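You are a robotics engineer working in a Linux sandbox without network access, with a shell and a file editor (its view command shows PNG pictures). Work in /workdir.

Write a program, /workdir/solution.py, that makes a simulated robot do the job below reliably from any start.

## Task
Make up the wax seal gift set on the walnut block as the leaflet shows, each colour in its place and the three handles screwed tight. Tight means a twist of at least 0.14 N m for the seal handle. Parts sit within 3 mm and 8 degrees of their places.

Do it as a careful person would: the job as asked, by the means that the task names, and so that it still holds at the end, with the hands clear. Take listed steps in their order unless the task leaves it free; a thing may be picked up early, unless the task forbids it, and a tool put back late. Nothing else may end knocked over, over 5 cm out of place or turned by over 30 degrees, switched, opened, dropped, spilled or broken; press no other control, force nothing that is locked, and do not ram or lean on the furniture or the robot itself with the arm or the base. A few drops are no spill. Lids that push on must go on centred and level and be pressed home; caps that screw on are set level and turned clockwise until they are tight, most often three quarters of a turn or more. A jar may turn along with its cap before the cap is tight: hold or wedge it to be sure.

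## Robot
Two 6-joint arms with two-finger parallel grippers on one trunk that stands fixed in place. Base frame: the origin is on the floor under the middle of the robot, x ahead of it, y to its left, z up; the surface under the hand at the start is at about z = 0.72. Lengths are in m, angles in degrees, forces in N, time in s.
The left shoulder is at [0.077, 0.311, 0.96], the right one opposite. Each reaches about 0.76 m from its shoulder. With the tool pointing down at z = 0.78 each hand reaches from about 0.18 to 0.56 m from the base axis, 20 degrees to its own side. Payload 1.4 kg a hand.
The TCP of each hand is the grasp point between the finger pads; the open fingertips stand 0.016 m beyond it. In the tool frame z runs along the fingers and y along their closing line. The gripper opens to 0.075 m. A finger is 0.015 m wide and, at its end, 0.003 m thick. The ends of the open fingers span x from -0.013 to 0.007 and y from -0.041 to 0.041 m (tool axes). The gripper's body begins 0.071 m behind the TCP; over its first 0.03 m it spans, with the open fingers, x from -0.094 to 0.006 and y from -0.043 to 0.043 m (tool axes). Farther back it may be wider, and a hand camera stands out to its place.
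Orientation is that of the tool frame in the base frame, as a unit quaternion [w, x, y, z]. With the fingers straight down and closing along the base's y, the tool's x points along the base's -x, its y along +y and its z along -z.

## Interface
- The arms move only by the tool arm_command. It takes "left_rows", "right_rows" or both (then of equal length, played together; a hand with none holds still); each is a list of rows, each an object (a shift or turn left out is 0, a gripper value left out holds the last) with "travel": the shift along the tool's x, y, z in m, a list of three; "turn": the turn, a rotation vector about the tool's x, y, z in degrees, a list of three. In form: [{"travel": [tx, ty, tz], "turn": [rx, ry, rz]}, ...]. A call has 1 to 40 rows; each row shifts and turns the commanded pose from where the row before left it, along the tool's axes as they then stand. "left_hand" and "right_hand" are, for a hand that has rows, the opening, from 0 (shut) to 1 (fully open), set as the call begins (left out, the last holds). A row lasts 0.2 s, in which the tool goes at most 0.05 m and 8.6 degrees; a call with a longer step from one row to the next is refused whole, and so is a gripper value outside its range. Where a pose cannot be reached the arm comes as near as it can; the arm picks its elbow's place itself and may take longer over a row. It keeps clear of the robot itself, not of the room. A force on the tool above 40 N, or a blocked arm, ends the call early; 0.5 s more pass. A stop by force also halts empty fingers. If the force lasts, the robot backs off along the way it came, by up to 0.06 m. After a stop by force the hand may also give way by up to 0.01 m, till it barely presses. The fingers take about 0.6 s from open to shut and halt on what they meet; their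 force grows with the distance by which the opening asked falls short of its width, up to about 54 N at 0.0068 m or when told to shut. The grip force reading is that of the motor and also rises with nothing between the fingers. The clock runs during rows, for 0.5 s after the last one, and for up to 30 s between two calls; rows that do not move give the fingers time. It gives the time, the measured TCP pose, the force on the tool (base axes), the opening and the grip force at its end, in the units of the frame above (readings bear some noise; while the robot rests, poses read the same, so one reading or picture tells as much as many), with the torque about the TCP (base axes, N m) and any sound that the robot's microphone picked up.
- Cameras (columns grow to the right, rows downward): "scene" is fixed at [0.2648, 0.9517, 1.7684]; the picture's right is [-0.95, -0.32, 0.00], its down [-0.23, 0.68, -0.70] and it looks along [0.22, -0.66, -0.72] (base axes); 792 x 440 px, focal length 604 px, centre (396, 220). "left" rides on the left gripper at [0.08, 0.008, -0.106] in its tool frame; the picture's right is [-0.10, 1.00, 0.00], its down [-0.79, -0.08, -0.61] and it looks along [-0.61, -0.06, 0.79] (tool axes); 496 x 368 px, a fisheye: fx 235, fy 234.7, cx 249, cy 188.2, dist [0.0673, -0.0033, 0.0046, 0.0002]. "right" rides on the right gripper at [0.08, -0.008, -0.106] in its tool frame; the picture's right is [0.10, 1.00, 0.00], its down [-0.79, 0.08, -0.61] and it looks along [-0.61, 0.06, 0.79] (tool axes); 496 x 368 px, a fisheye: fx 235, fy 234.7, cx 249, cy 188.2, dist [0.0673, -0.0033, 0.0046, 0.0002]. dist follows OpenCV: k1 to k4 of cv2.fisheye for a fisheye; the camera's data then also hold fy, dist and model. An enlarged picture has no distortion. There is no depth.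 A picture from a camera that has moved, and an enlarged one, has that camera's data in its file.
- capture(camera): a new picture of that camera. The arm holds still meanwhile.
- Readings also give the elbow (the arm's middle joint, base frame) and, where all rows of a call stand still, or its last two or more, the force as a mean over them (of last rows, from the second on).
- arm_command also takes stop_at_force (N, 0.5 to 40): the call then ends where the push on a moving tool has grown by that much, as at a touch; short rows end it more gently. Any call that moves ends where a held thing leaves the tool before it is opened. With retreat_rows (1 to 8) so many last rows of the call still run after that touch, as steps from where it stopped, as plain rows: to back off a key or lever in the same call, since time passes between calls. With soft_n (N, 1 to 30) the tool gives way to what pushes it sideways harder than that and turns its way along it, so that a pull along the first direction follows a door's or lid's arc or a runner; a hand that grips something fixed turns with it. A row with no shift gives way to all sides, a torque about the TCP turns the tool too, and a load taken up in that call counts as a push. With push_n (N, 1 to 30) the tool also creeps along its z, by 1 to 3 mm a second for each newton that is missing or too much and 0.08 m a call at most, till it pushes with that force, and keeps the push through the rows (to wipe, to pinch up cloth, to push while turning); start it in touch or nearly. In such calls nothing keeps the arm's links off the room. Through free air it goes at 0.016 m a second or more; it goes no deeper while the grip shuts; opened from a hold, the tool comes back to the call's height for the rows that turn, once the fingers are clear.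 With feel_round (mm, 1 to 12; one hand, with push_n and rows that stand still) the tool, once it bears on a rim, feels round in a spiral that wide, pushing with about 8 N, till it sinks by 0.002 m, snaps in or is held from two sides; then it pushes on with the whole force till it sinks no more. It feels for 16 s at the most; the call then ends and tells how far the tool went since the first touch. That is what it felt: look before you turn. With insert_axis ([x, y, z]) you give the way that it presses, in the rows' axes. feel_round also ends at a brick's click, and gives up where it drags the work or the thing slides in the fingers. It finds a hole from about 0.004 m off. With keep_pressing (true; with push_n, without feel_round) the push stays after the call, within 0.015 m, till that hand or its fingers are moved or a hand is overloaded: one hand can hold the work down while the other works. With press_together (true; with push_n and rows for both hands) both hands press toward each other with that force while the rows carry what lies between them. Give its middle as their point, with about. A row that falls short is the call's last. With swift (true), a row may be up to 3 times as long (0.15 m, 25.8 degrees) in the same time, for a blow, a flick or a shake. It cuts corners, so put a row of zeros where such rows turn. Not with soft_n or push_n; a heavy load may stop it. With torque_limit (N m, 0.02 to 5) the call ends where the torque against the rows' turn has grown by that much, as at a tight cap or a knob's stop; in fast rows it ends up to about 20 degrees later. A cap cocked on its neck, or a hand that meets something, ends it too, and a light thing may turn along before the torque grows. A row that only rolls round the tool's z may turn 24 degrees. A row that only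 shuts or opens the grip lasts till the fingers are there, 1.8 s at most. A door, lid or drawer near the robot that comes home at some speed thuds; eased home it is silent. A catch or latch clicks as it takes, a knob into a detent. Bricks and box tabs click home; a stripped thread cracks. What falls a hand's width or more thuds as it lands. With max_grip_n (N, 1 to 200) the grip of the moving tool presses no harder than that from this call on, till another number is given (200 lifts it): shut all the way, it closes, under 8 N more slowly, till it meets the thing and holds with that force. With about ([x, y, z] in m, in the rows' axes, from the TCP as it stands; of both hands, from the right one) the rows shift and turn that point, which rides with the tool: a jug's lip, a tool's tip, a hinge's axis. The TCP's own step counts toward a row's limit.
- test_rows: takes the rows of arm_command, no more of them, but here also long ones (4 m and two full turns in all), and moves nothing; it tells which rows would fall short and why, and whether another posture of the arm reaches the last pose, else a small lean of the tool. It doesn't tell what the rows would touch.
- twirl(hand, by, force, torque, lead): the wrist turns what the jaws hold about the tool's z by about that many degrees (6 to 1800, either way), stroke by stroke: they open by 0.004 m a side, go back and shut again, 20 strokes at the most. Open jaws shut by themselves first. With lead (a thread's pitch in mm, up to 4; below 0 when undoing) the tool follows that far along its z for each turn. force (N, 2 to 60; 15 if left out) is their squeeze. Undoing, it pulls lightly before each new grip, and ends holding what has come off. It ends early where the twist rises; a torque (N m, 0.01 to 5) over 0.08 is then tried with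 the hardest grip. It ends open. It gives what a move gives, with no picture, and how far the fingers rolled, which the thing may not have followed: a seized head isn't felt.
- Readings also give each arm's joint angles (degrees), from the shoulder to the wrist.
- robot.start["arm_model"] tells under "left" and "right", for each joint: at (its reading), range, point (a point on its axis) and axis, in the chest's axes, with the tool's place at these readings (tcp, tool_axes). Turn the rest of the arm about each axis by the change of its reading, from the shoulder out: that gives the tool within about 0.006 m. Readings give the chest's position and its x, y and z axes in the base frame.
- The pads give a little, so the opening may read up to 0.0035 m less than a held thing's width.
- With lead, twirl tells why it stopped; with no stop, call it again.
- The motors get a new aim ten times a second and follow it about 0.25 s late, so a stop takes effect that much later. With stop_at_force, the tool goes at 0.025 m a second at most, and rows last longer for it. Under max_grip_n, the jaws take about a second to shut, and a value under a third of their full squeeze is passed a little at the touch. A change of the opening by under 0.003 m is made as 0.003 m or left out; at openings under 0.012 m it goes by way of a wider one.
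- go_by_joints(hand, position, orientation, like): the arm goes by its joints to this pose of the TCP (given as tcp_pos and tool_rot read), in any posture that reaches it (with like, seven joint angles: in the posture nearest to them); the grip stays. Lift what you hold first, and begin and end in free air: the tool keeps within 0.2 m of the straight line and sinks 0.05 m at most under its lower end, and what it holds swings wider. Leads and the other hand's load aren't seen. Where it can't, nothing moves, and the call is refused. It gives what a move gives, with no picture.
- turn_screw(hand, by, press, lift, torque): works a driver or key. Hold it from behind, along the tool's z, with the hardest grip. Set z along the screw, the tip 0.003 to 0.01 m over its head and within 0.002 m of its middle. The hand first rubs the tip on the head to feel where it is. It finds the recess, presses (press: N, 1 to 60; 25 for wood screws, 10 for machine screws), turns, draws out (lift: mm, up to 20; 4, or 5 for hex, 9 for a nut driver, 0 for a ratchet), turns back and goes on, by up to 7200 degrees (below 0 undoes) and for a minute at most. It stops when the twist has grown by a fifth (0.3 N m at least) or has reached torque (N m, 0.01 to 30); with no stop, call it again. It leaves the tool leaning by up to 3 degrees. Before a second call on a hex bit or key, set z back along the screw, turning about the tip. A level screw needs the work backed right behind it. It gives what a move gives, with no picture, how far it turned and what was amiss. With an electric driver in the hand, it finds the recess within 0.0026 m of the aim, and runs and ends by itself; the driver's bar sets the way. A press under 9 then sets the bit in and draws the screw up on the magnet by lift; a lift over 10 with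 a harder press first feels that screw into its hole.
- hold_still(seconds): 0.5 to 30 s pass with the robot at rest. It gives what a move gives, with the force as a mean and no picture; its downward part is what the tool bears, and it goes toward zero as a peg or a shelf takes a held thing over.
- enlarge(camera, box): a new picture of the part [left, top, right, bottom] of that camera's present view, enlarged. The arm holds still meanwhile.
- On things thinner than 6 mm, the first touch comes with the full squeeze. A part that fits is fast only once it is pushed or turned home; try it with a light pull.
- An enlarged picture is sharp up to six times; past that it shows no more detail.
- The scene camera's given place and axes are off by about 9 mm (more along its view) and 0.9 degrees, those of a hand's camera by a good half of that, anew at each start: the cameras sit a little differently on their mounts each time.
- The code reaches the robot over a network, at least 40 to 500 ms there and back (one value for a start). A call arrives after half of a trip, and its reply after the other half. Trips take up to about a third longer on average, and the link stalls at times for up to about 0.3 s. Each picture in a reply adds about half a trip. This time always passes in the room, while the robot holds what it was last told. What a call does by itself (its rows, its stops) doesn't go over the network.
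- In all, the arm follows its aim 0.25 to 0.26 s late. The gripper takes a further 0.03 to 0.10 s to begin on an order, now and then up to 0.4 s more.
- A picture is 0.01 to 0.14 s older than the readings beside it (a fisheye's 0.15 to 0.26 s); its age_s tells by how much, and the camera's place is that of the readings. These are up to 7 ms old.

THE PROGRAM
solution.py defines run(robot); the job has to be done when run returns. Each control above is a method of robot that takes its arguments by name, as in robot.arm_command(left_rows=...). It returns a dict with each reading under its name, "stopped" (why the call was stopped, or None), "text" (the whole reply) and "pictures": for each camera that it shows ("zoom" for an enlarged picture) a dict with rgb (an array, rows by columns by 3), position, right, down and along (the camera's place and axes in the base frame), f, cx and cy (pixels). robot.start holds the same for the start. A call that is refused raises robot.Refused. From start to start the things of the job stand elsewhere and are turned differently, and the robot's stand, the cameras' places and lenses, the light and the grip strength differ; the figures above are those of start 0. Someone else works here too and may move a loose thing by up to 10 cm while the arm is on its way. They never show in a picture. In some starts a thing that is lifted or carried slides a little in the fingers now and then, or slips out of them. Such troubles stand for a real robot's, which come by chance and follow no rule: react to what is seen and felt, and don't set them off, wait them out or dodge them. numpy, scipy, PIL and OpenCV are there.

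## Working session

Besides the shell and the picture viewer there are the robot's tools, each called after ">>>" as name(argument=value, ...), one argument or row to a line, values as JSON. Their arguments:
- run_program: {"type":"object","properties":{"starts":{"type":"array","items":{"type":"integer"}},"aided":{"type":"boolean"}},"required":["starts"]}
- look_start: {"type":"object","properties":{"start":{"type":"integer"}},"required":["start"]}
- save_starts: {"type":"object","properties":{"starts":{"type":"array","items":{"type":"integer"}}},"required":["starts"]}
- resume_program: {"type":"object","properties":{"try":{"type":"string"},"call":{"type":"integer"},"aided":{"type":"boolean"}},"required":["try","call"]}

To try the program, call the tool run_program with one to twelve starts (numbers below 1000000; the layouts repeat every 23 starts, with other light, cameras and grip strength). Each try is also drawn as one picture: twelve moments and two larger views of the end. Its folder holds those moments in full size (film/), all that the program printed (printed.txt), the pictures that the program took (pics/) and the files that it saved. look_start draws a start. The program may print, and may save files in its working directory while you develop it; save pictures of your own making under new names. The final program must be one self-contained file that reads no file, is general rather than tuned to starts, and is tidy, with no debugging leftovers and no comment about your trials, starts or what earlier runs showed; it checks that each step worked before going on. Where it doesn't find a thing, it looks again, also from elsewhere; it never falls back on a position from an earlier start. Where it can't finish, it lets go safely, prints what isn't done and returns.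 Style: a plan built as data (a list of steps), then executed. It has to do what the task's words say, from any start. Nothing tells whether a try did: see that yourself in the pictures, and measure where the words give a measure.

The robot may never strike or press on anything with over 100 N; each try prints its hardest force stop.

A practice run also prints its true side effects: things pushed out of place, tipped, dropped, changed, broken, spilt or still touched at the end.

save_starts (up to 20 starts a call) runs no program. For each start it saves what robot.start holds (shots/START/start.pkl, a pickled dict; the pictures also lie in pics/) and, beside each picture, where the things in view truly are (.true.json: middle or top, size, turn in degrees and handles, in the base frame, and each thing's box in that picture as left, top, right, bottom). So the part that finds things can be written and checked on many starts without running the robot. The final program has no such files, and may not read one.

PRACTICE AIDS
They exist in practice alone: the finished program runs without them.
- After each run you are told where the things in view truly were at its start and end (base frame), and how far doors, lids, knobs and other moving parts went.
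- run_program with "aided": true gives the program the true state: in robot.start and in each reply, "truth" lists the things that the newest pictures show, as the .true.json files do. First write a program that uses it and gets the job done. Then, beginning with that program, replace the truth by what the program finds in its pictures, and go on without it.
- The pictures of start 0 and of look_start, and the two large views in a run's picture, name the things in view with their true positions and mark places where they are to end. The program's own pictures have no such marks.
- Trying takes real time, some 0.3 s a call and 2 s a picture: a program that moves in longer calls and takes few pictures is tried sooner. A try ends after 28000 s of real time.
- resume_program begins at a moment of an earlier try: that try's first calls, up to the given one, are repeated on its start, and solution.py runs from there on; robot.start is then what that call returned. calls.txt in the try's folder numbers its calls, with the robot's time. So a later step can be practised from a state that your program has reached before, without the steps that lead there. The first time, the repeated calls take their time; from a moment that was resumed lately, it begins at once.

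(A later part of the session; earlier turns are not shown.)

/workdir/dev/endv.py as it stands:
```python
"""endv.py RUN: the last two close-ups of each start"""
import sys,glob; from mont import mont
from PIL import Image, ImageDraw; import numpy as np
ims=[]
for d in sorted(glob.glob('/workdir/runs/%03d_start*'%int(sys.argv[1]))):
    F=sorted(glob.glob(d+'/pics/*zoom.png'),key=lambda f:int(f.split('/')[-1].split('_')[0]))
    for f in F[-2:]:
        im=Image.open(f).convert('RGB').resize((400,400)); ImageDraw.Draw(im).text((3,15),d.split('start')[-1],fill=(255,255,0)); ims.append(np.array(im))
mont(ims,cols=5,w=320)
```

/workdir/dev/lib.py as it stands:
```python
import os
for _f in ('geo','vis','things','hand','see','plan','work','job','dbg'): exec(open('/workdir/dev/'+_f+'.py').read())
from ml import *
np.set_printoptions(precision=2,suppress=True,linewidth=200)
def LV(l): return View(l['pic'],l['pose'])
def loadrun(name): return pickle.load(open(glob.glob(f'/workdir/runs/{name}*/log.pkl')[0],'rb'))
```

```bash
cd /workdir/dev; OMP_NUM_THREADS=1 python3 endv.py 59; cat fv.py; cat c121.py; cat c122.py
```

```text
"""views of a final-build run, from the readings"""
from ov import *
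import json
def cam(j): return frame(Rotation.from_matrix(np.array([j[k] for k in ('right','down','along')]).T).as_matrix(), j['position'])
def pic(f): return dict(json.load(open(f.replace('.png','.json'))),rgb=np.array(Image.open(f).convert('RGB')))
def files(run,start):
    d=rundir(run,start); C=[int(l.split()[0]) for l in open(d+'/calls.txt') if 'enlarge' in l]
    F=sorted(glob.glob(d+'/pics/*zoom.png'),key=lambda f:int(f.split('/')[-1].split('_')[0])); return dict(zip(C[::-1],F[::-1]))
"""c121.py SRC OUT: detect on recorded search views"""
import sys,gc,re
from ov import *
src,out=sys.argv[1:3]
for f in ('things','hand','see'): exec(open(f'{src}/{f}.py').read())
R={}
for run in (47,48,50):
  for d in sorted(glob.glob('/workdir/runs/%03d_start*'%run)):
    if not os.path.exists(d+'/log.pkl'): continue
    start=d.split('start')[-1]; V=views(run,start)
    calls=[int(l.split()[0]) for l in open(d+'/trace.txt') if re.match(r'\s*\d+\s+\d+\s+see',l) and ('die' in l or 'square' in l or 'hexag' in l or 'triang' in l or int(l.split()[0])%3==0)]
    for c in calls:
        if c not in V: continue
        r=V[c]; v=getview(0,0,r); tool=v.pose@inv(r['mount']); placed=r.get('placed',{})
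        B=[(FINGERS[s],tool@shift(s*Y*r['width']/2)) for s in (-1,1)]+[(PALM,tool)]+[(PARTS[n].form.shape,T) for n,T in placed.items()]
        R[run,start,c]=[(s.part.name,s.pose,float(s.score),float(s.distance)) for s in detect(v,[p for p in PARTS.values() if p.name not in placed],B,[])]
        del v; gc.collect()
    pickle.dump(R,open(out,'wb')); print(run,start,len(R),flush=True)
import pickle,numpy as np
from lib import *
A,B=[pickle.load(open(f'/tmp/r_{k}.pkl','rb')) for k in ('old','new')]
n=0; same=0; D=[]
for k in A:
    if k not in B: continue
    n+=1; a,b=A[k],B[k]
    for x in a:
        if x[2]<.25: continue
        y=[y for y in b if y[0]==x[0] and length(middle_of(PARTS[y[0]],y[1])-middle_of(PARTS[x[0]],x[1]))<.004 and PARTS[x[0]].form.apart(x[1],y[1])<12]
        if y: same+=1; D.append(y[0][2]-x[2])
        else: print(k,'OLD',x[0],'%.2f d%.2f t%.0f'%(x[2],x[3],angle(x[1][:3,2],Z)),'NEW',[(y[0],round(y[2],2),round(angle(y[1][:3,2],Z))) for y in b if length(middle_of(PARTS[y[0]],y[1])-middle_of(PARTS[x[0]],x[1]))<.03])
    for y in b:
        if y[2]>.25 and not any(length(middle_of(PARTS[y[0]],y[1])-middle_of(PARTS[x[0]],x[1]))<.03 and x[2]>.25 for x in a): print(k,'only NEW',y[0],'%.2f d%.2f t%.0f'%(y[2],y[3],angle(y[1][:3,2],Z)))
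print(n,same,np.percentile(D,[0,1,5,50,95,99,100]))
```

View /tmp/m.png

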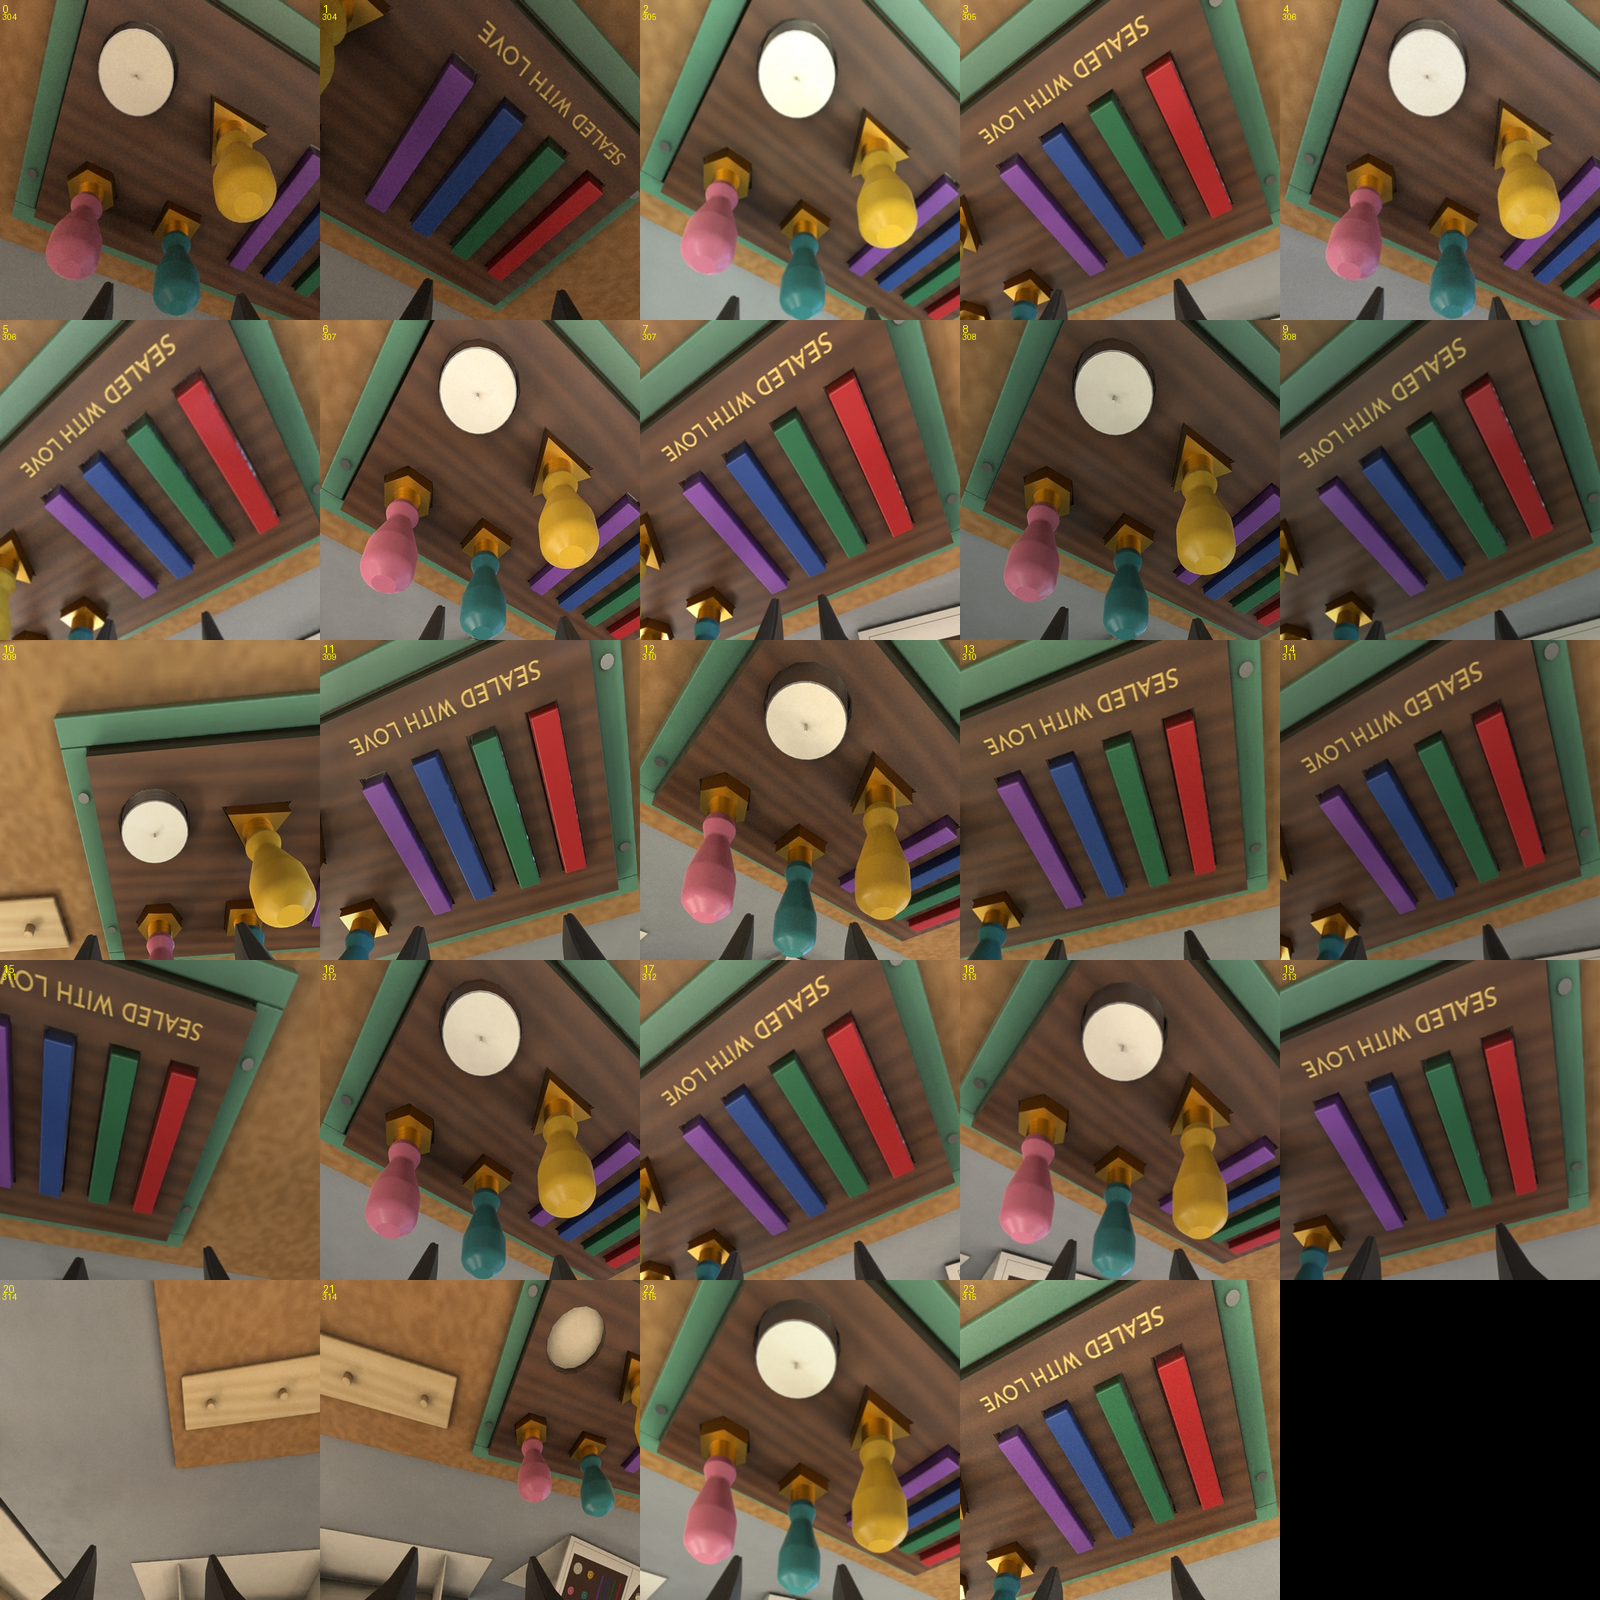

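```bash
cd /workdir/dev; sed -n 105,232p see.py
```

```text
def judge(view, part, T, like, clear, blockers):
    """Fits a part to the picture and rates how well its edges, its colour and its footing agree."""
    form, sight = part.form, middle_of(part, T) - view.eye
    distance, sight = length(sight), unit(sight)
    level = np.ptp(SURFACE.heights[SURFACE.cells(apply(T, form.shape.surface))]) < MM
    tilt = 2 if level and form.lean(T) < 1 else 8
    slack = (3 + 25 * distance * length(sight[:2]) / abs(sight[2])) / abs(sight[2])
    span = max(4.0, 3 * MM * view.f / distance)
    T, edges = fit(view, form.shape, T, [tilt, tilt, 8], 2.5 * np.eye(3) + np.outer(sight, sight) * slack / 2,
                   blockers, view.outline(part.colour), span)
    blank = distance < CLOSE and form.is_blank(view, T)
    if blank and sight @ T[:3, 2] < 0:
        return judge(view, part, T @ form.flip, like, clear, blockers)
    mask = silhouette(view, [(form.skin, T)])
    beside = grown(mask, span) * (1 - grown(silhouette(view, [(form.shape, T)]), 1)) * (4 if part.colour == "white" else 1)
    covered = (mask * like).sum()
    colour = covered / (covered + (mask * (1 - like) * clear).sum() + (beside * like).sum() + 1)
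    whole = min(1, 1.3 * covered / (mask.sum() + 1)) * view.shows(view.pixels(apply(T, form.shape.corners))).mean()
    lacking = landed(view, part, T)[0][:3, 3] - T[:3, 3]
    footing = 0.5 + 0.5 / (1 + (length(lacking) / MM / slack / 2) ** 2)
    footing *= np.interp(form.lean(T), [4, 10], [1, 0.7 if level else 1]) * np.interp(-sight[2], [0.2, 0.4], [0.3, 1])
    T = shift(lacking * np.interp(distance, [0.12, 0.3], [0.5, 1])) @ T
    return Sighting(part, T, edges * colour * np.sqrt(whole) * footing * (1 if blank else form.usual(T)), distance)


def colour_map(view, colour, faded):
    """How much each pixel looks like a part of this colour, given what of the fixture lies behind it."""
    like = view.likeness(colour, faded)
    if colour == "green":
        rim = silhouette(view, [(Shape(FRAME), HERE)]) * (1 - silhouette(view, [(Shape(BLOCK), HERE)]))
        return like * (1 - 0.5 * grown(rim, 4))
    if colour == "white":
        return like * (1 - 0.5 * grown(silhouette(view, [(FLOORS, HERE)]), 5))
    if colour == "gold":
        dull = np.clip(6 * (view.tone[..., 2] - 0.3), 0, 1) * (abs(view.tone[..., 1] - 0.35) < 0.3)
        return np.maximum(like, dull * (1 - grown(silhouette(view, [(FIXTURE, HERE)]), 4)))
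    return like


def identify(view, parts, spot, clear, blockers, earlier):
    """The best account of a patch of colour: one of some parts, as it was seen earlier or in a new pose."""
    def belief(new):
        form = new.part.form
        known = any(s.part is new.part and s.score > LIKELY and s.distance < CLOSE and form.apart(s.pose, new.pose) < 20
                    for s in earlier)
        return new.score * (1.3 if known and form.is_unclear(new.pose, unit(spot - view.eye)) else 1)

    earlier = [s for s in earlier if s.part in parts and length(middle_of(s.part, s.pose) - spot) < 0.06
               and silhouette(view, [(s.part.form.shape, s.pose)], (1, 1), view.pixels(spot)).any()]
    likes = {colour: colour_map(view, colour, faded=True) * clear for colour in {part.colour for part in parts}}
    best, starts = None, [(s.part, s.pose) for s in earlier]
    for part in parts:
        like, poses = likes[part.colour], [s.pose for s in earlier if s.part is part]
        starts += [(part, T) for guess in guesses(view, part.form, spot, like - (1 - like) * clear, poses)
                   for T in landed(view, part, guess)]
    while starts:
        new = max((judge(view, part, T, likes[part.colour], clear, blockers) for part, T in starts), key=belief)
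        if best and new.score < best.score + 0.02:
            break
        best, starts = new, [(new.part, new.pose @ slide) for slide in new.part.form.slides]
    return best


def detect(view, parts, blockers, earlier):
    """The parts that show in a picture."""
    found, blockers = [], list(blockers)
    taken = grown(silhouette(view, blockers), 2)
    for colour in dict.fromkeys(part.colour for part in PARTS.values()):
        suspects = [p for p in parts if colour in (p.colour, IN_GLARE.get(p.colour))]
        left = grown(grown(np.uint8(colour_map(view, colour, faded=False) * (1 - taken) > 0.6), -3), 3)
        while suspects and left.any():
            _, labels, stats, centres = cv2.connectedComponentsWithStats(left)
            blob = 1 + stats[1:, cv2.CC_STAT_AREA].argmax()
            ray = view.rays(centres[blob])
            distance = min(GROUND.landings((view.eye - 8 * MM * Z)[None], ray, np.arange(0.04, 1, MM)), default=1)
            spot, area = view.eye + distance * ray, stats[blob, cv2.CC_STAT_AREA] * (distance / view.f / MM) ** 2
            fitting = [p for p in suspects if 0.12 * (p.form.shape.radius / MM) ** 2 < area < 4000]
            on_table = -0.34 < spot[0] < 0.3 and abs(spot[1]) < 0.56
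            best = on_table and identify(view, fitting, spot, 1 - taken, blockers + [(RAISED, HERE)], earlier)
            if best and best.score > 0.15:
                found.append(best)
                blockers.append((best.part.form.shape, best.pose))
                mask = grown(silhouette(view, blockers[-1:]), MM * view.f / distance)
                taken, left = np.maximum(taken, mask), grown(grown(left * np.uint8(1 - mask), -3), 3)
            else:
                left[labels == blob] = 0
    return found


def refit(view, part, T, blockers, turns, shifts, pivot=None, starts=(HERE,)):
    """The pose of a part that is known to be about somewhere, and how well it fits."""
    span, blockers = MM * view.f / length(middle_of(part, T) - view.eye), blockers + [(RAISED, HERE)]

    def best_from(poses, spans):
        return max((fit(view, part.form.shape, P, turns, shifts, blockers, view.outline(part.colour), span * mm, T, pivot)
                    for P, mm in product(poses, spans)), key=lambda f: f[1])

    found, _ = best_from([start @ T for start in starts], (1.5, 4))
    return best_from([found @ slide for slide in [HERE, *part.form.slides]], (1, 2.5))


def in_fingers(view, part, T, tool, blockers, firm):
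    """The pose of a held part and how well it fits. That it has swung or slid is believed only if that fits better.

    Nor is a firm hold readily taken to have crept on the pads, or a handle to hide behind its bulb."""
    closing, pads = tool[:3, 1], apply(tool, 10 * MM * Z)
    across, spin = np.outer(closing, closing), np.outer(T[:3, 2], T[:3, 2])
    turns, shifts, pivot = 1.5 * np.eye(3) + 7 * (across + spin), 3 * np.eye(3) - 2 * across, apply(inv(T), pads)
    kept = refit(view, part, T, blockers, turns, shifts, pivot)
    if firm:
        unmoved = refit(view, part, T, blockers, turns, 0.15 * np.eye(3) + 0.3 * across, pivot)
        kept = unmoved if unmoved[1] > kept[1] - 0.09 else kept
    if kept[1] > 0.55:
        return kept
    slides = [shift(tool[:3, :3] @ [x * MM, 0, z * MM]) @ turn(closing * swung, pads)
              for x, z in ((0, 0), (7, 0), (-7, 0), (0, 6)) for swung in (0, 15, -15)]
    slid = refit(view, part, T, blockers, turns, shifts, pivot, slides)
    end_on = part.form is HANDLE and angle(view.eye - middle_of(part, slid[0]), slid[0][:3, 2]) < 15
    return slid if slid[1] > kept[1] + 0.12 and not end_on else kept


def astray(view, form, T, goal):
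    """How far the corners of a part seem from their places at the most; depth, which shows less well, counts less."""
    corners = apply(T, form.shape.corners)
    off, sight = corners - apply(nearest_turn(form, goal, T), form.shape.corners), unit(corners - view.eye)
    return length(off - 0.5 * sight * (off * sight).sum(1, keepdims=True)).max()
```

```bash
cd /workdir/dev; cat hand.py; cat job.py
```

```text
# ---------------------------------------------------------------- the robot

SIDE = {"left": 1.0, "right": -1.0}
JOINT_RANGE = np.array([[-140, 140], [-88, 118], [16, 175], [-88, 88], [-88, 88], [-118, 118]], float)
UPPER_ARM, FOREARM, ELBOW_KINK, STRETCHED, BENT_ELBOW = 0.264, 0.2523, 13.77, 32, 45
WRIST, STALK_END = np.array([-0.044, 0, -0.1663]), np.array([0.106, 0, -0.11, 1])
PLATFORM_FRONT, PLATFORM_TOP = 0.172, 0.9
PADS = np.array([-2, 0, 7]) * MM
FULL_OPENING, PAD_GIVE = 0.075, 0.033 * MM


def finger_solids(side):
    """A finger whose pad lies at y = 0, from sections (z, x from, x to, y from, y to)."""
    sections = [(16, -4.3, 5, 0, 2), (14, -6.8, 6.5, 0, 2.7), (-12, -29, 6.5, 0, 7.5), (-53, -80, 6.5, 3.8, 25)]
    corners = [[(x, side * y, z) for x in (a, b) for y in (c, d)] for z, a, b, c, d in sections]
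    return [Solid(np.concatenate(part) * MM) for part in (corners[:3], corners[2:])]


FINGERS = {side: Shape(*finger_solids(side)) for side in (-1, 1)}
PALM = Shape(box((-90, -43, -101), (8, 43, -62)))
BODY = Shape(*PALM.solids, box((55, -28, -135), (106, 28, -92)), prism(polygon(8, 30) - (44, 0), -330, -101))


def tool_pose(p, heading=0.0, lean=0.0):
    """Fingers down, turned to a heading and leaning out along it, with the camera behind."""
    return shift(p) @ turn(Z * heading) @ turn(Y * (180 - lean))


def hub(name):
    return np.array([0.06, 0.3 * SIDE[name], 0.96])


def joint_angles(name, T):
    x, z = T[..., :3, 0], T[..., :3, 2]
    wrist = T[..., :3, 3] + T[..., :3, :3] @ WRIST - hub(name)
    outward = unit(wrist * [1, 1, 0])
    pitch = np.arctan2((z * outward).sum(-1), z[..., 2]) % (2 * np.pi)
    out = (wrist * outward).sum(-1) - 0.02 - 0.074 * np.sin(pitch)
    up = wrist[..., 2] - 0.074 * np.cos(pitch)
    upper, fore = UPPER_ARM, FOREARM
    cosine = (out ** 2 + up ** 2 - upper ** 2 - fore ** 2) / (2 * upper * fore)
    bend = np.arccos(np.clip(cosine, -1, 1))
    shoulder = np.arctan2(out, up) - np.arctan2(fore * np.sin(bend), upper + fore * np.cos(bend))
    elbow = bend + np.radians(ELBOW_KINK)
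    level = np.cos(pitch)[..., None] * outward - np.sin(pitch)[..., None] * Z
    return np.degrees(np.stack([
        np.arctan2(wrist[..., 1], wrist[..., 0]), shoulder, elbow - np.maximum(cosine - 1, 0), pitch - shoulder - elbow,
        np.arcsin(np.clip((z * np.cross(Z, outward)).sum(-1), -1, 1)),
        np.arctan2((np.cross(level, x) * z).sum(-1), (level * x).sum(-1))], -1))


def pose_at(name, angles):
    base, shoulder, elbow, wrist, side, roll = angles
    arm = shift(hub(name)) @ turn(Z * base) @ shift(0.02 * X) @ turn(Y * shoulder)
    arm = arm @ shift(UPPER_ARM * Z) @ turn(Y * (elbow - ELBOW_KINK)) @ shift(FOREARM * Z) @ turn(Y * (wrist + ELBOW_KINK))
    return arm @ shift(0.074 * Z) @ turn(-X * side) @ turn(Z * roll) @ shift(-WRIST)


def bent(name, T, by):
    """Where a tool pose goes when the joints turn on by some degrees."""
    angles = joint_angles(name, T)
    return pose_at(name, angles + by) @ inv(pose_at(name, angles)) @ T


def drawn_in(angles, elbow):
    """Joint angles that bring the wrist as much nearer to the shoulder as it takes to bend the elbow this far."""
    angles = np.r_[angles[:2], max(angles[2], ELBOW_KINK), angles[3:]]
    return angles + max(elbow - angles[2], 0) * np.array([0, -0.5, 1, -0.5, 0, 0])


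def within_reach(name, T, elbow):
    return pose_at(name, drawn_in(joint_angles(name, T), elbow))


def blend(A, B, part):
    rotation, travel = offset(A, B)
    return nudged(A, rotation * part, travel * part)


def between(A, B, step=0.04, degrees=7.5):
    rotation, travel = offset(A, B)
    count = int(max(1, np.ceil(length(travel) / step), np.ceil(length(rotation) / degrees)))
    return [blend(A, B, (i + 1) / count) for i in range(count)]


def paced(name, chain, pace):
    """The rows, call by call, that go along a chain of poses with a gentle start and end.

    No joint turns faster than the pace, and the elbow the slower the straighter it is."""
    angles = joint_angles(name, np.array(chain))
    angles[:, 2] = 100 * np.log(np.maximum(angles[:, 2] - ELBOW_KINK, 8))
    turns = abs(np.diff(angles, axis=0)).max(1).clip(0, 60)
    clock, ramp = np.r_[0, np.cumsum(np.maximum(1, turns / pace))], int(min(turns.max(), pace) / 2.5)
    calls = int(np.ceil(clock[-1] / (40 - ramp)))
    ticks = np.arange(int(np.ceil(clock[-1] / calls)) + ramp) + 1
    progress = np.r_[0, np.cumsum(np.tile(np.minimum(ticks, ticks[::-1]).clip(0, ramp + 1), calls))]
    places = np.interp(progress / progress[-1] * clock[-1], clock, range(len(chain)))
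    poses = np.array([blend(chain[int(at)], chain[int(np.ceil(at))], at % 1) for at in places])
    rows = [{"travel": S[:3, 3].tolist(), "turn": turn_of(S).tolist()} for S in inv(poses[:-1]) @ poses[1:]]
    return [rows[i:i + len(ticks)] for i in range(0, len(rows), len(ticks))]


class Setback(Exception):
    """A step has not worked."""


Load = namedtuple("Load", "part hold width")


class Hand:
    """One arm with its camera.

    Its poses are true ones in the block's frame. They follow from the readings by where the robot stands (base),
    what the joints' readings lack (bias) and what the last picture showed beyond that (error)."""

    def __init__(self, robot, name):
        self.robot, self.name, self.reply = robot, name, robot.start
        self.lens = robot.start["pictures"][name]
        self.base, self.bias, self.error = np.eye(4), np.zeros(6), np.zeros((2, 3))
        self.doubt, self.anchors = np.diag([30.0, 30, 30, 5, 3, 3, 3, 3, 3]) ** 2, []
        self.aim, self.load, self.parked = self.reading, None, False
        axes = np.array([self.lens[k] for k in ("right", "down", "along")]).T
        self.mount = inv(self.reading) @ frame(Rotation.from_matrix(axes).as_matrix(), self.lens["position"])

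    def read(self, what):
        return self.reply[f"{self.name}_{what}"]

    @property
    def reading(self):
        return frame(Rotation.from_quat(np.roll(self.read("tool_rot"), -1)).as_matrix(), self.read("tcp_pos"))

    @property
    def pose(self):
        return nudged(self.reckoned(), *self.error)

    @property
    def width(self):
        return self.read("width")

    @property
    def holding(self):
        return self.load is not None and self.width > 3 * MM

    def reckoned(self, more=0):
        return self.base @ bent(self.name, self.reading, self.bias + more)

    def as_read(self, T):
        return bent(self.name, inv(self.base) @ nudged(T, *-self.error), -self.bias)

    def correct(self, tool, vagueness=0, anchor=True):
        """Takes a pose for the true one, as far as it is neither vague nor unlikely.

        An anchor in a new posture also improves base and bias, by a Kalman step."""
        def gap(A, B):
            rotation, travel = offset(A, B)
            return np.r_[travel / MM, rotation]

        reckoned, angles = self.reckoned(), joint_angles(self.name, self.reading)
        H = np.c_[np.eye(6)[:, :3], np.transpose([gap(reckoned, self.reckoned(more)) for more in np.eye(6)])]
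        expected = H @ self.doubt @ H.T + np.diag([1.5] * 3 + [0.45] * 3) ** 2
        weights, surprise = inv(expected + vagueness), gap(reckoned, tool)
        if np.any(vagueness) and surprise @ weights @ surprise > 25:
            return
        change = expected @ weights @ gap(self.pose, tool)
        tool, at_ease = nudged(self.pose, change[3:], change[:3] * MM), length(offset(self.reading, self.aim)[1]) < 4 * MM
        if anchor and at_ease and all(abs(angles - other).max() > 8 for other in self.anchors):
            gain = self.doubt @ H.T @ weights
            step = gain @ surprise
            self.base, self.bias = shift(step[:3] * MM) @ self.base, self.bias + step[3:]
            self.doubt = self.doubt - gain @ H @ self.doubt
            self.anchors.append(angles)
        self.error = np.array(offset(self.reckoned(), tool))

    def outward(self, point):
        """The level way from the shoulder to a point."""
        return (point - apply(self.base, hub(self.name))) * [1, 1, 0]

    def angles(self, T):
        return joint_angles(self.name, inv(self.base) @ T) - self.bias

    def room(self, T):
        """How much is left before a pose is out of reach.

        That is degrees to a joint's end or to the trunk, mm to the full reach, or mm from the camera to the arms' platform."""
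        angles, stalk = self.angles(T), inv(self.base) @ T @ STALK_END
        inward, bend = -SIDE[self.name] * angles[..., 0], angles[..., 2] - ELBOW_KINK
        body = np.minimum(70 - inward, 170 - angles[..., 2] - np.maximum(inward, 12))
        joints = np.minimum(angles - JOINT_RANGE[:, 0], JOINT_RANGE[:, 1] - angles).min(-1)
        platform = np.maximum(stalk[..., 0] - PLATFORM_FRONT, stalk[..., 2] - PLATFORM_TOP) / MM
        return np.min([joints, body, platform, 0.0157 * bend * abs(bend) + 2], 0)

    def ease(self, T):
        """How well the elbow is bent, given the wrist. A stretched arm is hard to aim and misjudges forces."""
        angles = self.angles(T)
        return angles[..., 2] - 0.15 * abs(angles[..., 4])

    def gripper(self):
        return [(FINGERS[s], self.pose @ shift(s * Y * self.width / 2)) for s in (-1, 1)] + [(PALM, self.pose)]

    def carried(self):
        return [(self.load.part.form.shape, self.pose @ inv(self.load.hold))] if self.load else []

    def command(self, rows, opening=None, **options):
        if opening is not None:
            options[f"{self.name}_hand"] = float(np.clip(opening / FULL_OPENING, 0, 1))
        self.parked, self.reply = False, self.robot.arm_command(**{f"{self.name}_rows": rows}, **options)
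        if self.reply["stopped"]:
            self.aim = self.reading
        if self.load and abs(self.width - self.load.width) > 5 * MM:
            self.load = self.load._replace(width=self.width)
            raise Setback(f"the {self.load.part.name} has slipped")
        if self.reply["stopped"] and "stop_at_force" not in options:
            raise Setback(f"the {self.name} arm was stopped: {self.reply['stopped']}")

    def settle(self):
        for _ in range(5):
            before = self.reading
            self.command([{}])
            if alike(self.reading, before, 0.4, 0.25):
                return

    def follow(self, poses, pace=10, pressing=False, elbow=STRETCHED - 3, **options):
        """Leads the tool through poses, or as near as it gets with the elbow no straighter than an angle.

        In free air, a part of what it then lags behind its aim is made up for."""
        chain = [self.aim]
        for T in poses if len(poses) else [self.pose]:
            chain += between(chain[-1], within_reach(self.name, self.as_read(T), elbow), 0.047, 8.2)
        calls, self.aim = paced(self.name, chain, pace), chain[-1]
        for rows in calls:
            self.command(rows, **options)
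            if self.reply["stopped"]:
                break
        self.settle()
        if not pressing:
            rotation, travel = offset(self.reading, self.aim)
            self.aim = nudged(self.reading, (0.7 * rotation).clip(-0.6, 0.6), (0.7 * travel).clip(-2 * MM, 2 * MM))

    def move(self, T, step=0.02, **options):
        self.follow(between(self.pose, T, step), **options)

    def shut(self, force):
        self.command([{}] * 3, 0, max_grip_n=force)

    def open(self, opening):
        self.load = None
        self.command([{}] * 3, opening)

    def arc(self, *vias):
        """Poses from here through some others with the joints turning evenly, within their ranges and the elbow bent."""
        angles, path = self.angles(np.array([self.pose, *vias])), []
        for on_way in angles[1:-1]:
            on_way[:] = drawn_in(on_way, BENT_ELBOW).clip(JOINT_RANGE[:, 0] + 5, JOINT_RANGE[:, 1] - 5)
        for first, last in zip(angles, angles[1:]):
            count, excess = 1, 1
            while excess >= 1 and abs(last - first).max() > 0.1:
                count = int(np.ceil(count * excess * 1.01))
                poses = [self.base @ pose_at(self.name, q + self.bias) for q in np.linspace(first, last, count)]
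                excess = max(max(length(r) / 8, length(p) / 0.045) for r, p in map(offset, poses, poses[1:]))
                path += poses[1:] * int(excess < 1)
        return path

    def vantages(self, point, distance, aside=0):
        """Poses that show a point above the fingertips, with costs that favour near and steep views."""
        found = []
        for factor, above, lean in product((1, 1.2, 1.45, 1.75), (21, 31), range(-10, 50, 5)):
            T = tool_pose([0, 0, 0], bearing(self.outward(point)) + aside, lean)
            sight = T @ self.mount @ turn(X * above) @ shift(Z * distance * factor)
            T = shift(point - sight[:3, 3]) @ T
            if self.room(T) > 20:
                found.append((factor / abs(sight[2, 2]) ** 1.5 + 0.03 * above, T))
        return sorted(found, key=lambda f: f[0])

    def look(self, point, radius):
        """An enlarged picture of what lies round a point."""
        local = apply(inv(self.pose @ self.mount), point)
        off_axis = min(np.arctan2(length(local[:2]), local[2]), 1.0)
        bent = off_axis * np.polyval(np.r_[self.lens["dist"][::-1], 1], off_axis ** 2)
        pixel = unit(local[:2]) * bent * self.lens["f"] + [self.lens["cx"], self.lens["cy"]]
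        half = np.clip(np.arctan2(radius, length(local)) * self.lens["f"], 40, 110)
        middle = np.clip(pixel, half, np.array(self.lens["rgb"].shape[1::-1]) - half)
        return self.enlarge(np.r_[middle - half, middle + half])

    def enlarge(self, window):
        picture = self.robot.enlarge(camera=self.name, box=[int(v) for v in window])["pictures"]["zoom"]
        return View(picture, self.pose @ self.mount)

    def calibrate(self):
        """Finds how the camera sits on its mount from where the open fingertips show."""
        view, tool = self.enlarge([149, 130, 349, 330]), self.pose
        dark = np.clip((np.percentile(view.tone[..., 0], 85) - 0.35 - view.tone[..., 0]) / 0.4, 0, 1)
        fingers = Shape(*[Solid(s.corners + side * Y * self.width / 2) for side in FINGERS for s in FINGERS[side].solids])
        roots = [(Shape(box((-90, -80, -101), (8, 80, -35))), tool)]
        T, score = max((fit(view, fingers, tool @ shift(np.array([x, y, 0]) * MM), 0.2, 6, roots, dark, 14, tool, np.zeros(3))
                        for x, y in product(range(-10, 11, 5), repeat=2)), key=lambda f: f[1])
        if score > 0.35:
            self.mount = inv(T @ shift(0.9 * MM * Z)) @ view.pose
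        return score > 0.35


# ---------------------------------------------------------------- the job

Step = namedtuple("Step", "aim action arguments", defaults=[()])

STICKS = {"red stick": "slot 1", "green stick": "slot 2", "blue stick": "slot 3", "purple stick": "slot 4"}
LIGHT = {"tea light": "round pocket"}
DIES = {f"{shape} die": f"{shape} pocket" for shape in ("square", "hexagonal", "triangular")}
SEALS = {"teal handle": "square die", "pink handle": "hexagonal die", "yellow handle": "triangular die"}

PLAN = [
    Step("the block found", Bench.find_block),
    Step("the table looked over", Bench.survey),
    *[Step(f"the {name} in {slot}", Bench.lay, (name, slot)) for name, slot in STICKS.items()],
    Step("the sticks checked", Bench.check, (*STICKS,)),
    *[Step(f"the {name} in the {pocket}", Bench.lay, (name, pocket)) for name, pocket in {**LIGHT, **DIES}.items()],
    Step("the tea light and the dies checked", Bench.check, (*LIGHT, *DIES)),
    Step("the handles within easy reach", Bench.gather),
    *[Step(f"the {name} tight on the {die}", Bench.screw_on, (name, die)) for name, die in SEALS.items()],
    Step("the whole set checked", Bench.check, (*PARTS,)),
]
ROUNDS = (8, 12)


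def attempt(bench, step):
    try:
        step.action(bench, *step.arguments)
        return True
    except Exception as trouble:
        print(f"Setback on the way to {step.aim}: {trouble}")
        with suppress(Exception):
            bench.recover()
        return False


def run(robot):
    """Always does the first step that is still open; a part that comes loose opens its steps again.

    A step that has failed too often is left for the next round."""
    bench, done, failures = Bench(robot), set(), Counter()
    for limit in ROUNDS:
        while step := next((s for s in (PLAN if PLAN[0] in done else PLAN[:1]) if s not in done and failures[s] < limit), None):
            worked = attempt(bench, step)
            failures[step] += not worked
            done = {s for s in done if bench.upset.isdisjoint(s.arguments)} | ({step} if worked else set())
            bench.upset.clear()
    for hand in bench.hands:
        with suppress(Setback, robot.Refused):
            if hand.anchors:
                bench.park(hand)
    for step in PLAN:
        if step not in done:
            print(f"Not done: {step.aim}")
```

```bash
cd /workdir/dev; sed -n 1,290p work.py
```

```text
# ---------------------------------------------------------------- the work

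ON_STUD, SCREWED_HOME, STUD_TOP = 21 * MM, 16 * MM, 25 * MM
PRESS, FARTHER = 5 * MM, (0, 0, 4, 0, -3, 8)
STROKE_OPENING, STROKE_GRIP, STROKE_PACE, TWIST = 43 * MM, 45, 6, 0.2


def seat_of(pocket):
    return shift(np.r_[np.array(POCKETS[pocket][0]) * MM, -POCKET_DEPTH])


def highest_corner(form, T, goal):
    """How far the underside of a part is above where it belongs, at the most."""
    home = apply(nearest_turn(form, goal, T), form.shape.corners)
    return (apply(T, form.shape.corners) - home)[home[:, 2] < goal[2, 3] + MM, 2].max()


def spiral(radius):
    """Level shifts that wind outward to a radius in mm."""
    return [0.24 * MM * a * np.array([np.cos(a), np.sin(a), 0]) for a in np.sqrt(np.arange(0, (radius / 0.24) ** 2, 11))]


def resting_pose(hand):
    return hand.base @ tool_pose([0.3, 0.45 * SIDE[hand.name], 0.96])


class Bench:
    """The two hands, and what they know of the things on the table."""

    def __init__(self, robot):
        self.hands = [Hand(robot, name) for name in SIDE]
        self.sightings, self.placed, self.upset = [], {}, set()
        self.failed_grips, self.misses, self.blocked = [], Counter(), []

    def fixed(self, but=()):
        return [(PARTS[name].form.shape, T) for name, T in self.placed.items() if name not in but]

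    def loose(self, but=None):
        others = [s for s in self.sightings if not (but and s.part is but.part and rivals(s, but))]
        return [(s.part.form.shape, s.pose) for s in others if s.score > LIKELY]

    def things(self):
        return self.fixed() + self.loose()

    # Getting about

    def travel(self, hand, T, opening=None):
        """Brings a hand to a pose, with the other hand out of the way."""
        for other in self.hands:
            if other is not hand:
                self.park(other)
        self.fly(hand, T, opening)

    def fly(self, hand, T, opening=None):
        """Moves as high over the things as it has to."""
        obstacles, hand.error = Obstacles(self.things()), np.zeros((2, 3))
        paths = [hand.arc(*[shift(Z * max(0, level - P[2, 3])) @ P for P in (hand.pose, T)], T)
                 for level in (-1, 0.06, 0.1, 0.14, 0.19)]
        hand.follow(min(paths, key=lambda path: obstacles.risk(hand, path, max(opening or 0, hand.width))), opening=opening)

    def park(self, hand):
        if not hand.parked:
            self.fly(hand, resting_pose(hand))
            hand.parked = True

    def withdraw(self, hand):
        """Draws a hand back from a thing: upward, or else along its fingers, if that leaves the elbow better bent."""
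        up, back = hovering(hand.pose, HOVER), hand.pose @ shift(-HOVER * Z)
        elbows = [joint_angles(hand.name, hand.as_read(T))[2] for T in (up, back)]
        hand.move(up if hand.room(up) > 5 and elbows[0] > min(elbows[1] - 2, BENT_ELBOW - 7) else back)

    # Looking

    def observe(self, hand, point, radius, doubtful=(), anchor=True, by_board=False):
        """Takes a picture, and corrects the hand's pose by the block and the parts that are surely in their places.

        If asked to, it makes do with the board where the block does not show."""
        view, sure = hand.look(point, radius), [name for name in self.placed if name not in doubtful]
        blockers = hand.gripper() + hand.carried() + self.loose() + self.fixed(but=sure)
        tool, shown = localise(view, hand.pose, point, self.fixed(but=doubtful), blockers)
        if shown:
            hand.correct(tool, anchor=anchor and shown > 0.25)
        elif by_board and (found := orient(view, hand.pose, point, self.fixed(), blockers)):
            hand.correct(*found)
        view.pose, view.shows_block = hand.pose @ hand.mount, shown > 0
        return view

    def search(self, hand, point, radius):
        """Looks for loose parts round a point and brings the sightings up to date."""
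        view, blockers = self.observe(hand, point, radius, by_board=True), hand.gripper() + self.fixed()
        found = detect(view, [p for p in PARTS.values() if p.name not in self.placed], blockers, self.sightings)

        def in_plain_view(s):
            corners = apply(s.pose, s.part.form.shape.corners)
            return (length(corners - view.eye).max() < CLOSE + 0.05 and view.shows(view.pixels(corners), 15).all()
                    and view.hidden(corners + 4 * MM * Z, blockers + [(RAISED, HERE)]).mean() < 0.2)

        def worth(s):
            return s.score / (s.distance + 0.3)

        self.sightings = [s for s in self.sightings if not in_plain_view(s)]
        for new in found:
            older = [s for s in self.sightings if s not in found and rivals(s, new)]
            if all(worth(new) > 0.8 * worth(s) for s in older):
                self.sightings = [s for s in self.sightings if s not in older] + [new]
        return found

    def face(self, point, distance, aside=0):
        """Brings the hand that has the best view of a point there."""
        things, options = self.fixed() + [(RAISED, HERE)], []
        things = [(shape, T) for shape, T in things if shape.distance(apply(inv(T), point)) > 0]
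        obstacles = Obstacles(self.things())
        for hand in self.hands:
            across = max(0, -SIDE[hand.name] * apply(inv(hand.base), point)[1])
            for cost, T in hand.vantages(point, distance, aside):
                eye = (T @ hand.mount)[:3, 3]
                cost += any(shape.entry(apply(inv(P), eye), apply(inv(P), point[None])) < 0.9 for shape, P in things)
                cost += 10 * obstacles.risk_at(T, hand.width) + 0.3 * hand.parked + 3 * across
                options.append((cost, hand, T))
        if not options:
            return None
        _, hand, T = min(options, key=lambda o: o[0])
        self.travel(hand, T)
        return hand

    def look_at(self, point, distance, radius, aside=0):
        hand = self.face(point, distance, aside)
        return self.search(hand, point, radius) if hand else []

    def look_again(self, point):
        """Takes what has been seen only poorly for mere hints, and looks what really lies round a point."""
        for s in self.sightings:
            s.score = s.score if s.score > CERTAIN else min(s.score, LIKELY)
        self.look_at(point, 0.22, 0.12)

    def take_bearings(self, hand, point, distance, aside):
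        """Searches a picture for the whole block, and tells whether the hand has learnt from it."""
        for _, T in hand.vantages(point, distance, aside)[:1]:
            hand.follow(hand.arc(T))
            view = hand.look(point, 0.19)
            block, score = max((fit(view, FIXTURE, T, 3, 10, hand.gripper(), view.likeness("pale"), 14)
                                for T in search_block(view, point)), key=lambda f: f[1])
            if score > 0.45 and (not hand.anchors or alike(block, HERE, 60, 12)):
                tool = inv(block) @ hand.pose
                if not hand.anchors:
                    hand.base = inv(shift(block[:3, 3]) @ turn(Z * bearing(block[:3, 0])))
                hand.correct(tool)
                hand.error = np.zeros((2, 3))
                return True
        return False

    def find_block(self):
        """Each hand finds how its camera sits, and sees the block from several sides."""
        for hand in self.hands:
            hand.follow(hand.arc(resting_pose(hand)), opening=FULL_OPENING)
        for hand in self.hands:
            calibrated = bool(hand.anchors) or hand.calibrate()
            for x, y, aside in ((0.54, 0.03, 0), (0.54, 0.03, 20), (0.5, 0.2, 0), (0.5, -0.12, 0), (0.38, 0.03, 0)):
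                point = np.array([x, y * SIDE[hand.name], 0.72 - TABLE])
                if not calibrated:
                    hand.follow(hand.arc(tool_pose([0.35, point[1] + 0.15 * SIDE[hand.name], 0.96], aside)))
                    calibrated = hand.calibrate()
                if calibrated and not hand.anchors:
                    self.take_bearings(hand, point, 0.42, aside)
            if not hand.anchors:
                raise Setback("the block was not found")
            for distance, aside in ((0.32, 35), (0.32, -35), (0.25, 0)):
                self.take_bearings(hand, np.zeros(3), distance, aside * SIDE[hand.name])
            self.park(hand)

    def survey(self, aside=0):
        for x, y in ((0.11, 0.13), (0.11, 0.39), (-0.16, 0.39), (-0.16, 0.13),
                     (-0.16, -0.13), (-0.16, -0.39), (0.11, -0.39), (0.11, -0.13)):
            self.look_at(np.array([x, y, -15 * MM]), 0.36, 0.165, aside)

    def find(self, part):
        """Looks closely wherever a part may be, from several sides, till it is seen well."""
        for aside, enough in ((0, 0.38), (35, 0.32), (-35, 0.26)):
            tried = []
            if aside:
                self.survey(aside / 2)
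            for _ in range(5):
                leads = [s for s in self.sightings if s.part.colour == part.colour
                         and all(length(middle_of(s.part, s.pose) - p) > 0.03 for p in tried)]
                if not leads:
                    break
                lead = max(leads, key=lambda s: s.score + 1 if s.part is part else s.distance - s.score)
                spot = middle_of(lead.part, lead.pose)
                found = self.look_at(spot, 0.2, 0.06 if lead.score > LIKELY else 0.12, aside)
                good = [s for s in found if s.part is part and s.score > enough]
                if good:
                    return max(good, key=lambda s: s.score)
                near = [s for s in found if s.part.colour == part.colour and length(middle_of(s.part, s.pose) - spot) < 0.03]
                if not any(s.score > LIKELY for s in near):
                    self.look_at(spot, 0.34, 0.17, aside)
                tried.append(spot)
        raise Setback(f"the {part.name} was not found")

    def watch(self, hand, spot=None, first=False):
        """Looks how the part sits in the fingers, and tells its pose. Over a spot of the block, the block has to show too."""
        part, hold, _ = hand.load
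        view = self.observe(hand, middle_of(part, hand.pose @ inv(hold)) if spot is None else spot, part.form.shape.radius + 0.03)
        if spot is not None and not view.shows_block:
            raise Setback(f"the block does not show under the {part.name}")
        T, score = in_fingers(view, part, hand.pose @ inv(hold), hand.pose, hand.gripper() + self.fixed(),
                              firm=part.form is HANDLE and not first)
        if score < 0.22:
            raise Setback(f"the {part.name} does not show in the fingers")
        hand.load = hand.load._replace(hold=inv(T) @ hand.pose)
        return T

    def sits(self, view, hand, name, slack=0):
        """Whether a picture shows a part where it was put."""
        part, goal = PARTS[name], self.placed[name]
        T, score = at_goal(view, part, goal, hand.gripper() + self.fixed([name]))
        return score > 0.3 and astray(view, part.form, T, goal) < part.form.play + slack

    def amiss(self, *names, slack=0):
        """The parts that are not in their places, after looks from other sides too where that is in doubt."""
        places = {name: middle_of(PARTS[name], self.placed[name]) for name in names if name in self.placed}
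        amiss = []
        for half in (-1, 1):
            doubtful = [name for name in places if places[name][1] * half > 0]
            for aside in (0, 35, -35):
                middle = np.mean([places[name] for name in doubtful], 0) if doubtful else None
                if doubtful and (hand := self.face(middle, 0.24, aside)):
                    view = self.observe(hand, middle, 0.085, doubtful)
                    doubtful = [name for name in doubtful if not self.sits(view, hand, name, slack)]
            amiss += doubtful
        return amiss

    def check(self, *names):
        """A part that is out of place counts as loose again; a handle, or a die under one, as not yet tight."""
        amiss = self.amiss(*names)
        for name, T in [(name, self.placed[name]) for name in amiss]:
            handles = {other for other, P in self.placed.items() if PARTS[other].form is HANDLE and length(P[:2, 3] - T[:2, 3]) < 0.01}
            self.upset |= handles
            if not handles:
                self.lose(PARTS[name], T)
        if amiss:
            raise Setback(f"not in place: {', '.join(amiss)}")

    def lose(self, part, T):
        """Notes where to look first for a part that is loose."""
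        self.placed.pop(part.name, None)
        self.upset.add(part.name)
        middle = middle_of(part, T)
        self.sightings.append(Sighting(part, shift(Z * min(0, 0.03 - GROUND.gap(middle))) @ T, LIKELY, CLOSE))

    # Handling

    def approach(self, part, goal):
        """Brings an open hand over a part, ready for a grip from which there is a way to the goal.

        With every new look it becomes less ready to change over to another grip. A grip from over which the part
        looks quite different, or does not show, counts as failed."""
        seen, hand, route = self.find(part), None, Route(part.form, goal, self.hands)
        for resolve in (0, 1.5, 3, 6, 9, 12, 15):
            def surcharge(candidate, T):
                failed = sum(3.0 * alike(T, other, 25, 25) for other in self.failed_grips)
                return failed - (0 if candidate is not hand else resolve * alike(hovering(T, HOVER), hand.pose, 20, 14))

            route.obstacles = Obstacles(self.fixed() + self.loose(but=seen))
            take = route.take(seen.pose, surcharge)
            if take.cost == np.inf:
                self.look_again(middle_of(part, seen.pose))
                raise Setback(f"there is no way to grip the {part.name}")
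            over = hovering(seen.pose @ take.grip, HOVER)
            if take.hand is hand and alike(over, hand.pose, 20, 14):
                return take, seen, route
            hand = take.hand
            self.travel(hand, over, take.opening)
            found = self.search(hand, middle_of(part, seen.pose), 0.075)
            found = [s for s in found if s.part is part and s.score > max(LIKELY, 0.5 * seen.score)]
            if all(part.form.apart(s.pose, seen.pose) > 60 for s in found):
                self.failed_grips.append(seen.pose @ take.grip)
            if found:
                seen = max(found, key=lambda s: s.score)
            else:
                self.lose(part, seen.pose)
                seen, hand = self.find(part), None
        raise Setback(f"the {part.name} is not seen the same way twice")

    def scoop(self, hand, form, grip, take):
        """With slanting jaws, sets the lower fingertip on the ground, slides it up to a part and keeps it down."""
        side = -int(np.sign(grip[2, 1]))
        finger = apply(grip @ shift(side * Y * take.opening / 2), FINGERS[side].corners)
        ahead = unit(-side * grip[:3, 1] * [1, 1, 0])
```

```bash
cd /workdir/dev; cat ov.py; cat lib.py; cat build.py; cat dbg.py; ls /workdir/runs | sed 's/_start.*//' | uniq -c | tail -20; df -h /workdir | tail -1
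```

```text
"""ov.py RUN START calls [cols width]: overlays"""
from lib import *
from PIL import Image, ImageDraw
def rundir(run,start): return glob.glob(f'/workdir/runs/{int(run):03d}_start{start}')[0]
def views(run,start):
    V=pickle.load(open(rundir(run,start)+'/log.pkl','rb'))['views']; F=sorted(glob.glob(rundir(run,start)+'/pics/*zoom.png'),key=lambda f:int(f.split('/')[-1].split('_')[0]))
    for v,f in zip(V[::-1],F[::-1]): v['file']=f
    return {v['call']:v for v in V}
def getview(run,start,r):
    f=r['file']
    return View(dict(rgb=np.array(Image.open(f).convert('RGB')),f=r['f'],cx=r['centre'][0]+.5,cy=r['centre'][1]+.5),r['pose'])
if __name__=='__main__':
    run,start=sys.argv[1:3]; V=views(run,start); ims=[]; calls=[]
    for a in sys.argv[3].split(','):
        lo,hi=map(int,(a+'-'+a).split('-')[:2]); calls+=[c for c in V if lo<=c<=hi]
    for c in calls:
        r=V[c]; v=getview(run,start,r)
        im=Image.fromarray(overlay(v,[(FIXTURE,HERE,(0,255,255))]*('loc' in r)+[(PARTS[n].form.shape,T,(255,0,255)) for n,T,q in r['items']]))
        ImageDraw.Draw(im).text((3,15),'call %d'%c,fill=(255,255,0)); ims.append(np.array(im))
    mont(ims,cols=int(sys.argv[4]) if len(sys.argv)>4 else 3,w=int(sys.argv[5]) if len(sys.argv)>5 else None)
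import os
for _f in ('geo','vis','things','hand','see','plan','work','job','dbg'): exec(open('/workdir/dev/'+_f+'.py').read())
from ml import *
np.set_printoptions(precision=2,suppress=True,linewidth=200)
def LV(l): return View(l['pic'],l['pose'])
def loadrun(name): return pickle.load(open(glob.glob(f'/workdir/runs/{name}*/log.pkl')[0],'rb'))
"""build.py [final | steps=0,1,5 | resume=RUN,START,STEP]"""
import sys,glob,pickle,base64
A=dict(a.split('=') if '=' in a else (a,1) for a in sys.argv[1:])
s=''.join(open(f'/workdir/dev/{f}.py').read() for f in 'geo vis things hand see plan work job'.split())
if 'final' not in A:
    R=''
    if 'resume' in A:
        run,start,step=map(int,A['resume'].split(',')); d=glob.glob(f'/workdir/runs/{run:03d}_start{start}')[0]
        m=[m for m in pickle.load(open(d+'/log.pkl','rb'))['marks'] if m['step']==step][0]; R=base64.b64encode(pickle.dumps(m)).decode(); print(d.split('/')[-1],'call',m['call'])
    s+='\nLIMIT=%s'%A.get('limit',4)+'\nRESUME=%r\nSTEPS=%r\n'%(R,[int(x) for x in A['steps'].split(',')] if 'steps' in A else None)+open('/workdir/dev/tr.py').read()
if 'exp' in A: s+=open('/workdir/dev/%s.py'%A['exp']).read()
open('/workdir/solution.py','w').write(s); compile(s,'s','exec')
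def overlay(view,items,k=1,blockers=()):
    im=cv2.resize(view.rgb,None,fx=k,fy=k,interpolation=cv2.INTER_CUBIC) if k!=1 else view.rgb.copy()
    for shape,T,col in items:
        P,_,o=shape.edges(apply(inv(T),view.eye),max(0.6*MM,5*length(T[:3,3]-view.eye)/view.f)); P=apply(T,P)
        hid=view.hidden(P,blockers)
        for p,oo in zip(view.pixels(P[~hid]),o[~hid]):
            if abs(p).max()<3000:
                q=((p+.5)*k-.5).round().astype(int); im[max(q[1],0):max(q[1]+1+(k>1),0),max(q[0],0):max(q[0]+1+(k>1),0)]=col if oo else (255,255,255)
    return im
def pic_pose(p): return frame(np.array([p[k] for k in ("right","down","along")]).T,p["position"])
def read_pose(r, h):
    q = r[h + "_tool_rot"]
    return frame(Rotation.from_quat([q[1], q[2], q[3], q[0]]).as_matrix(), r[h + "_tcp_pos"])
      4 038
     10 039
     10 040
     10 041
     10 042
      4 043
     10 044
     10 045
     10 046
     10 047
     10 048
      1 049
     10 050
     10 051
     10 052
     12 054
      4 056
      4 057
      4 058
     12 059
/dev/vda        252G   14G   68G  17% /
```

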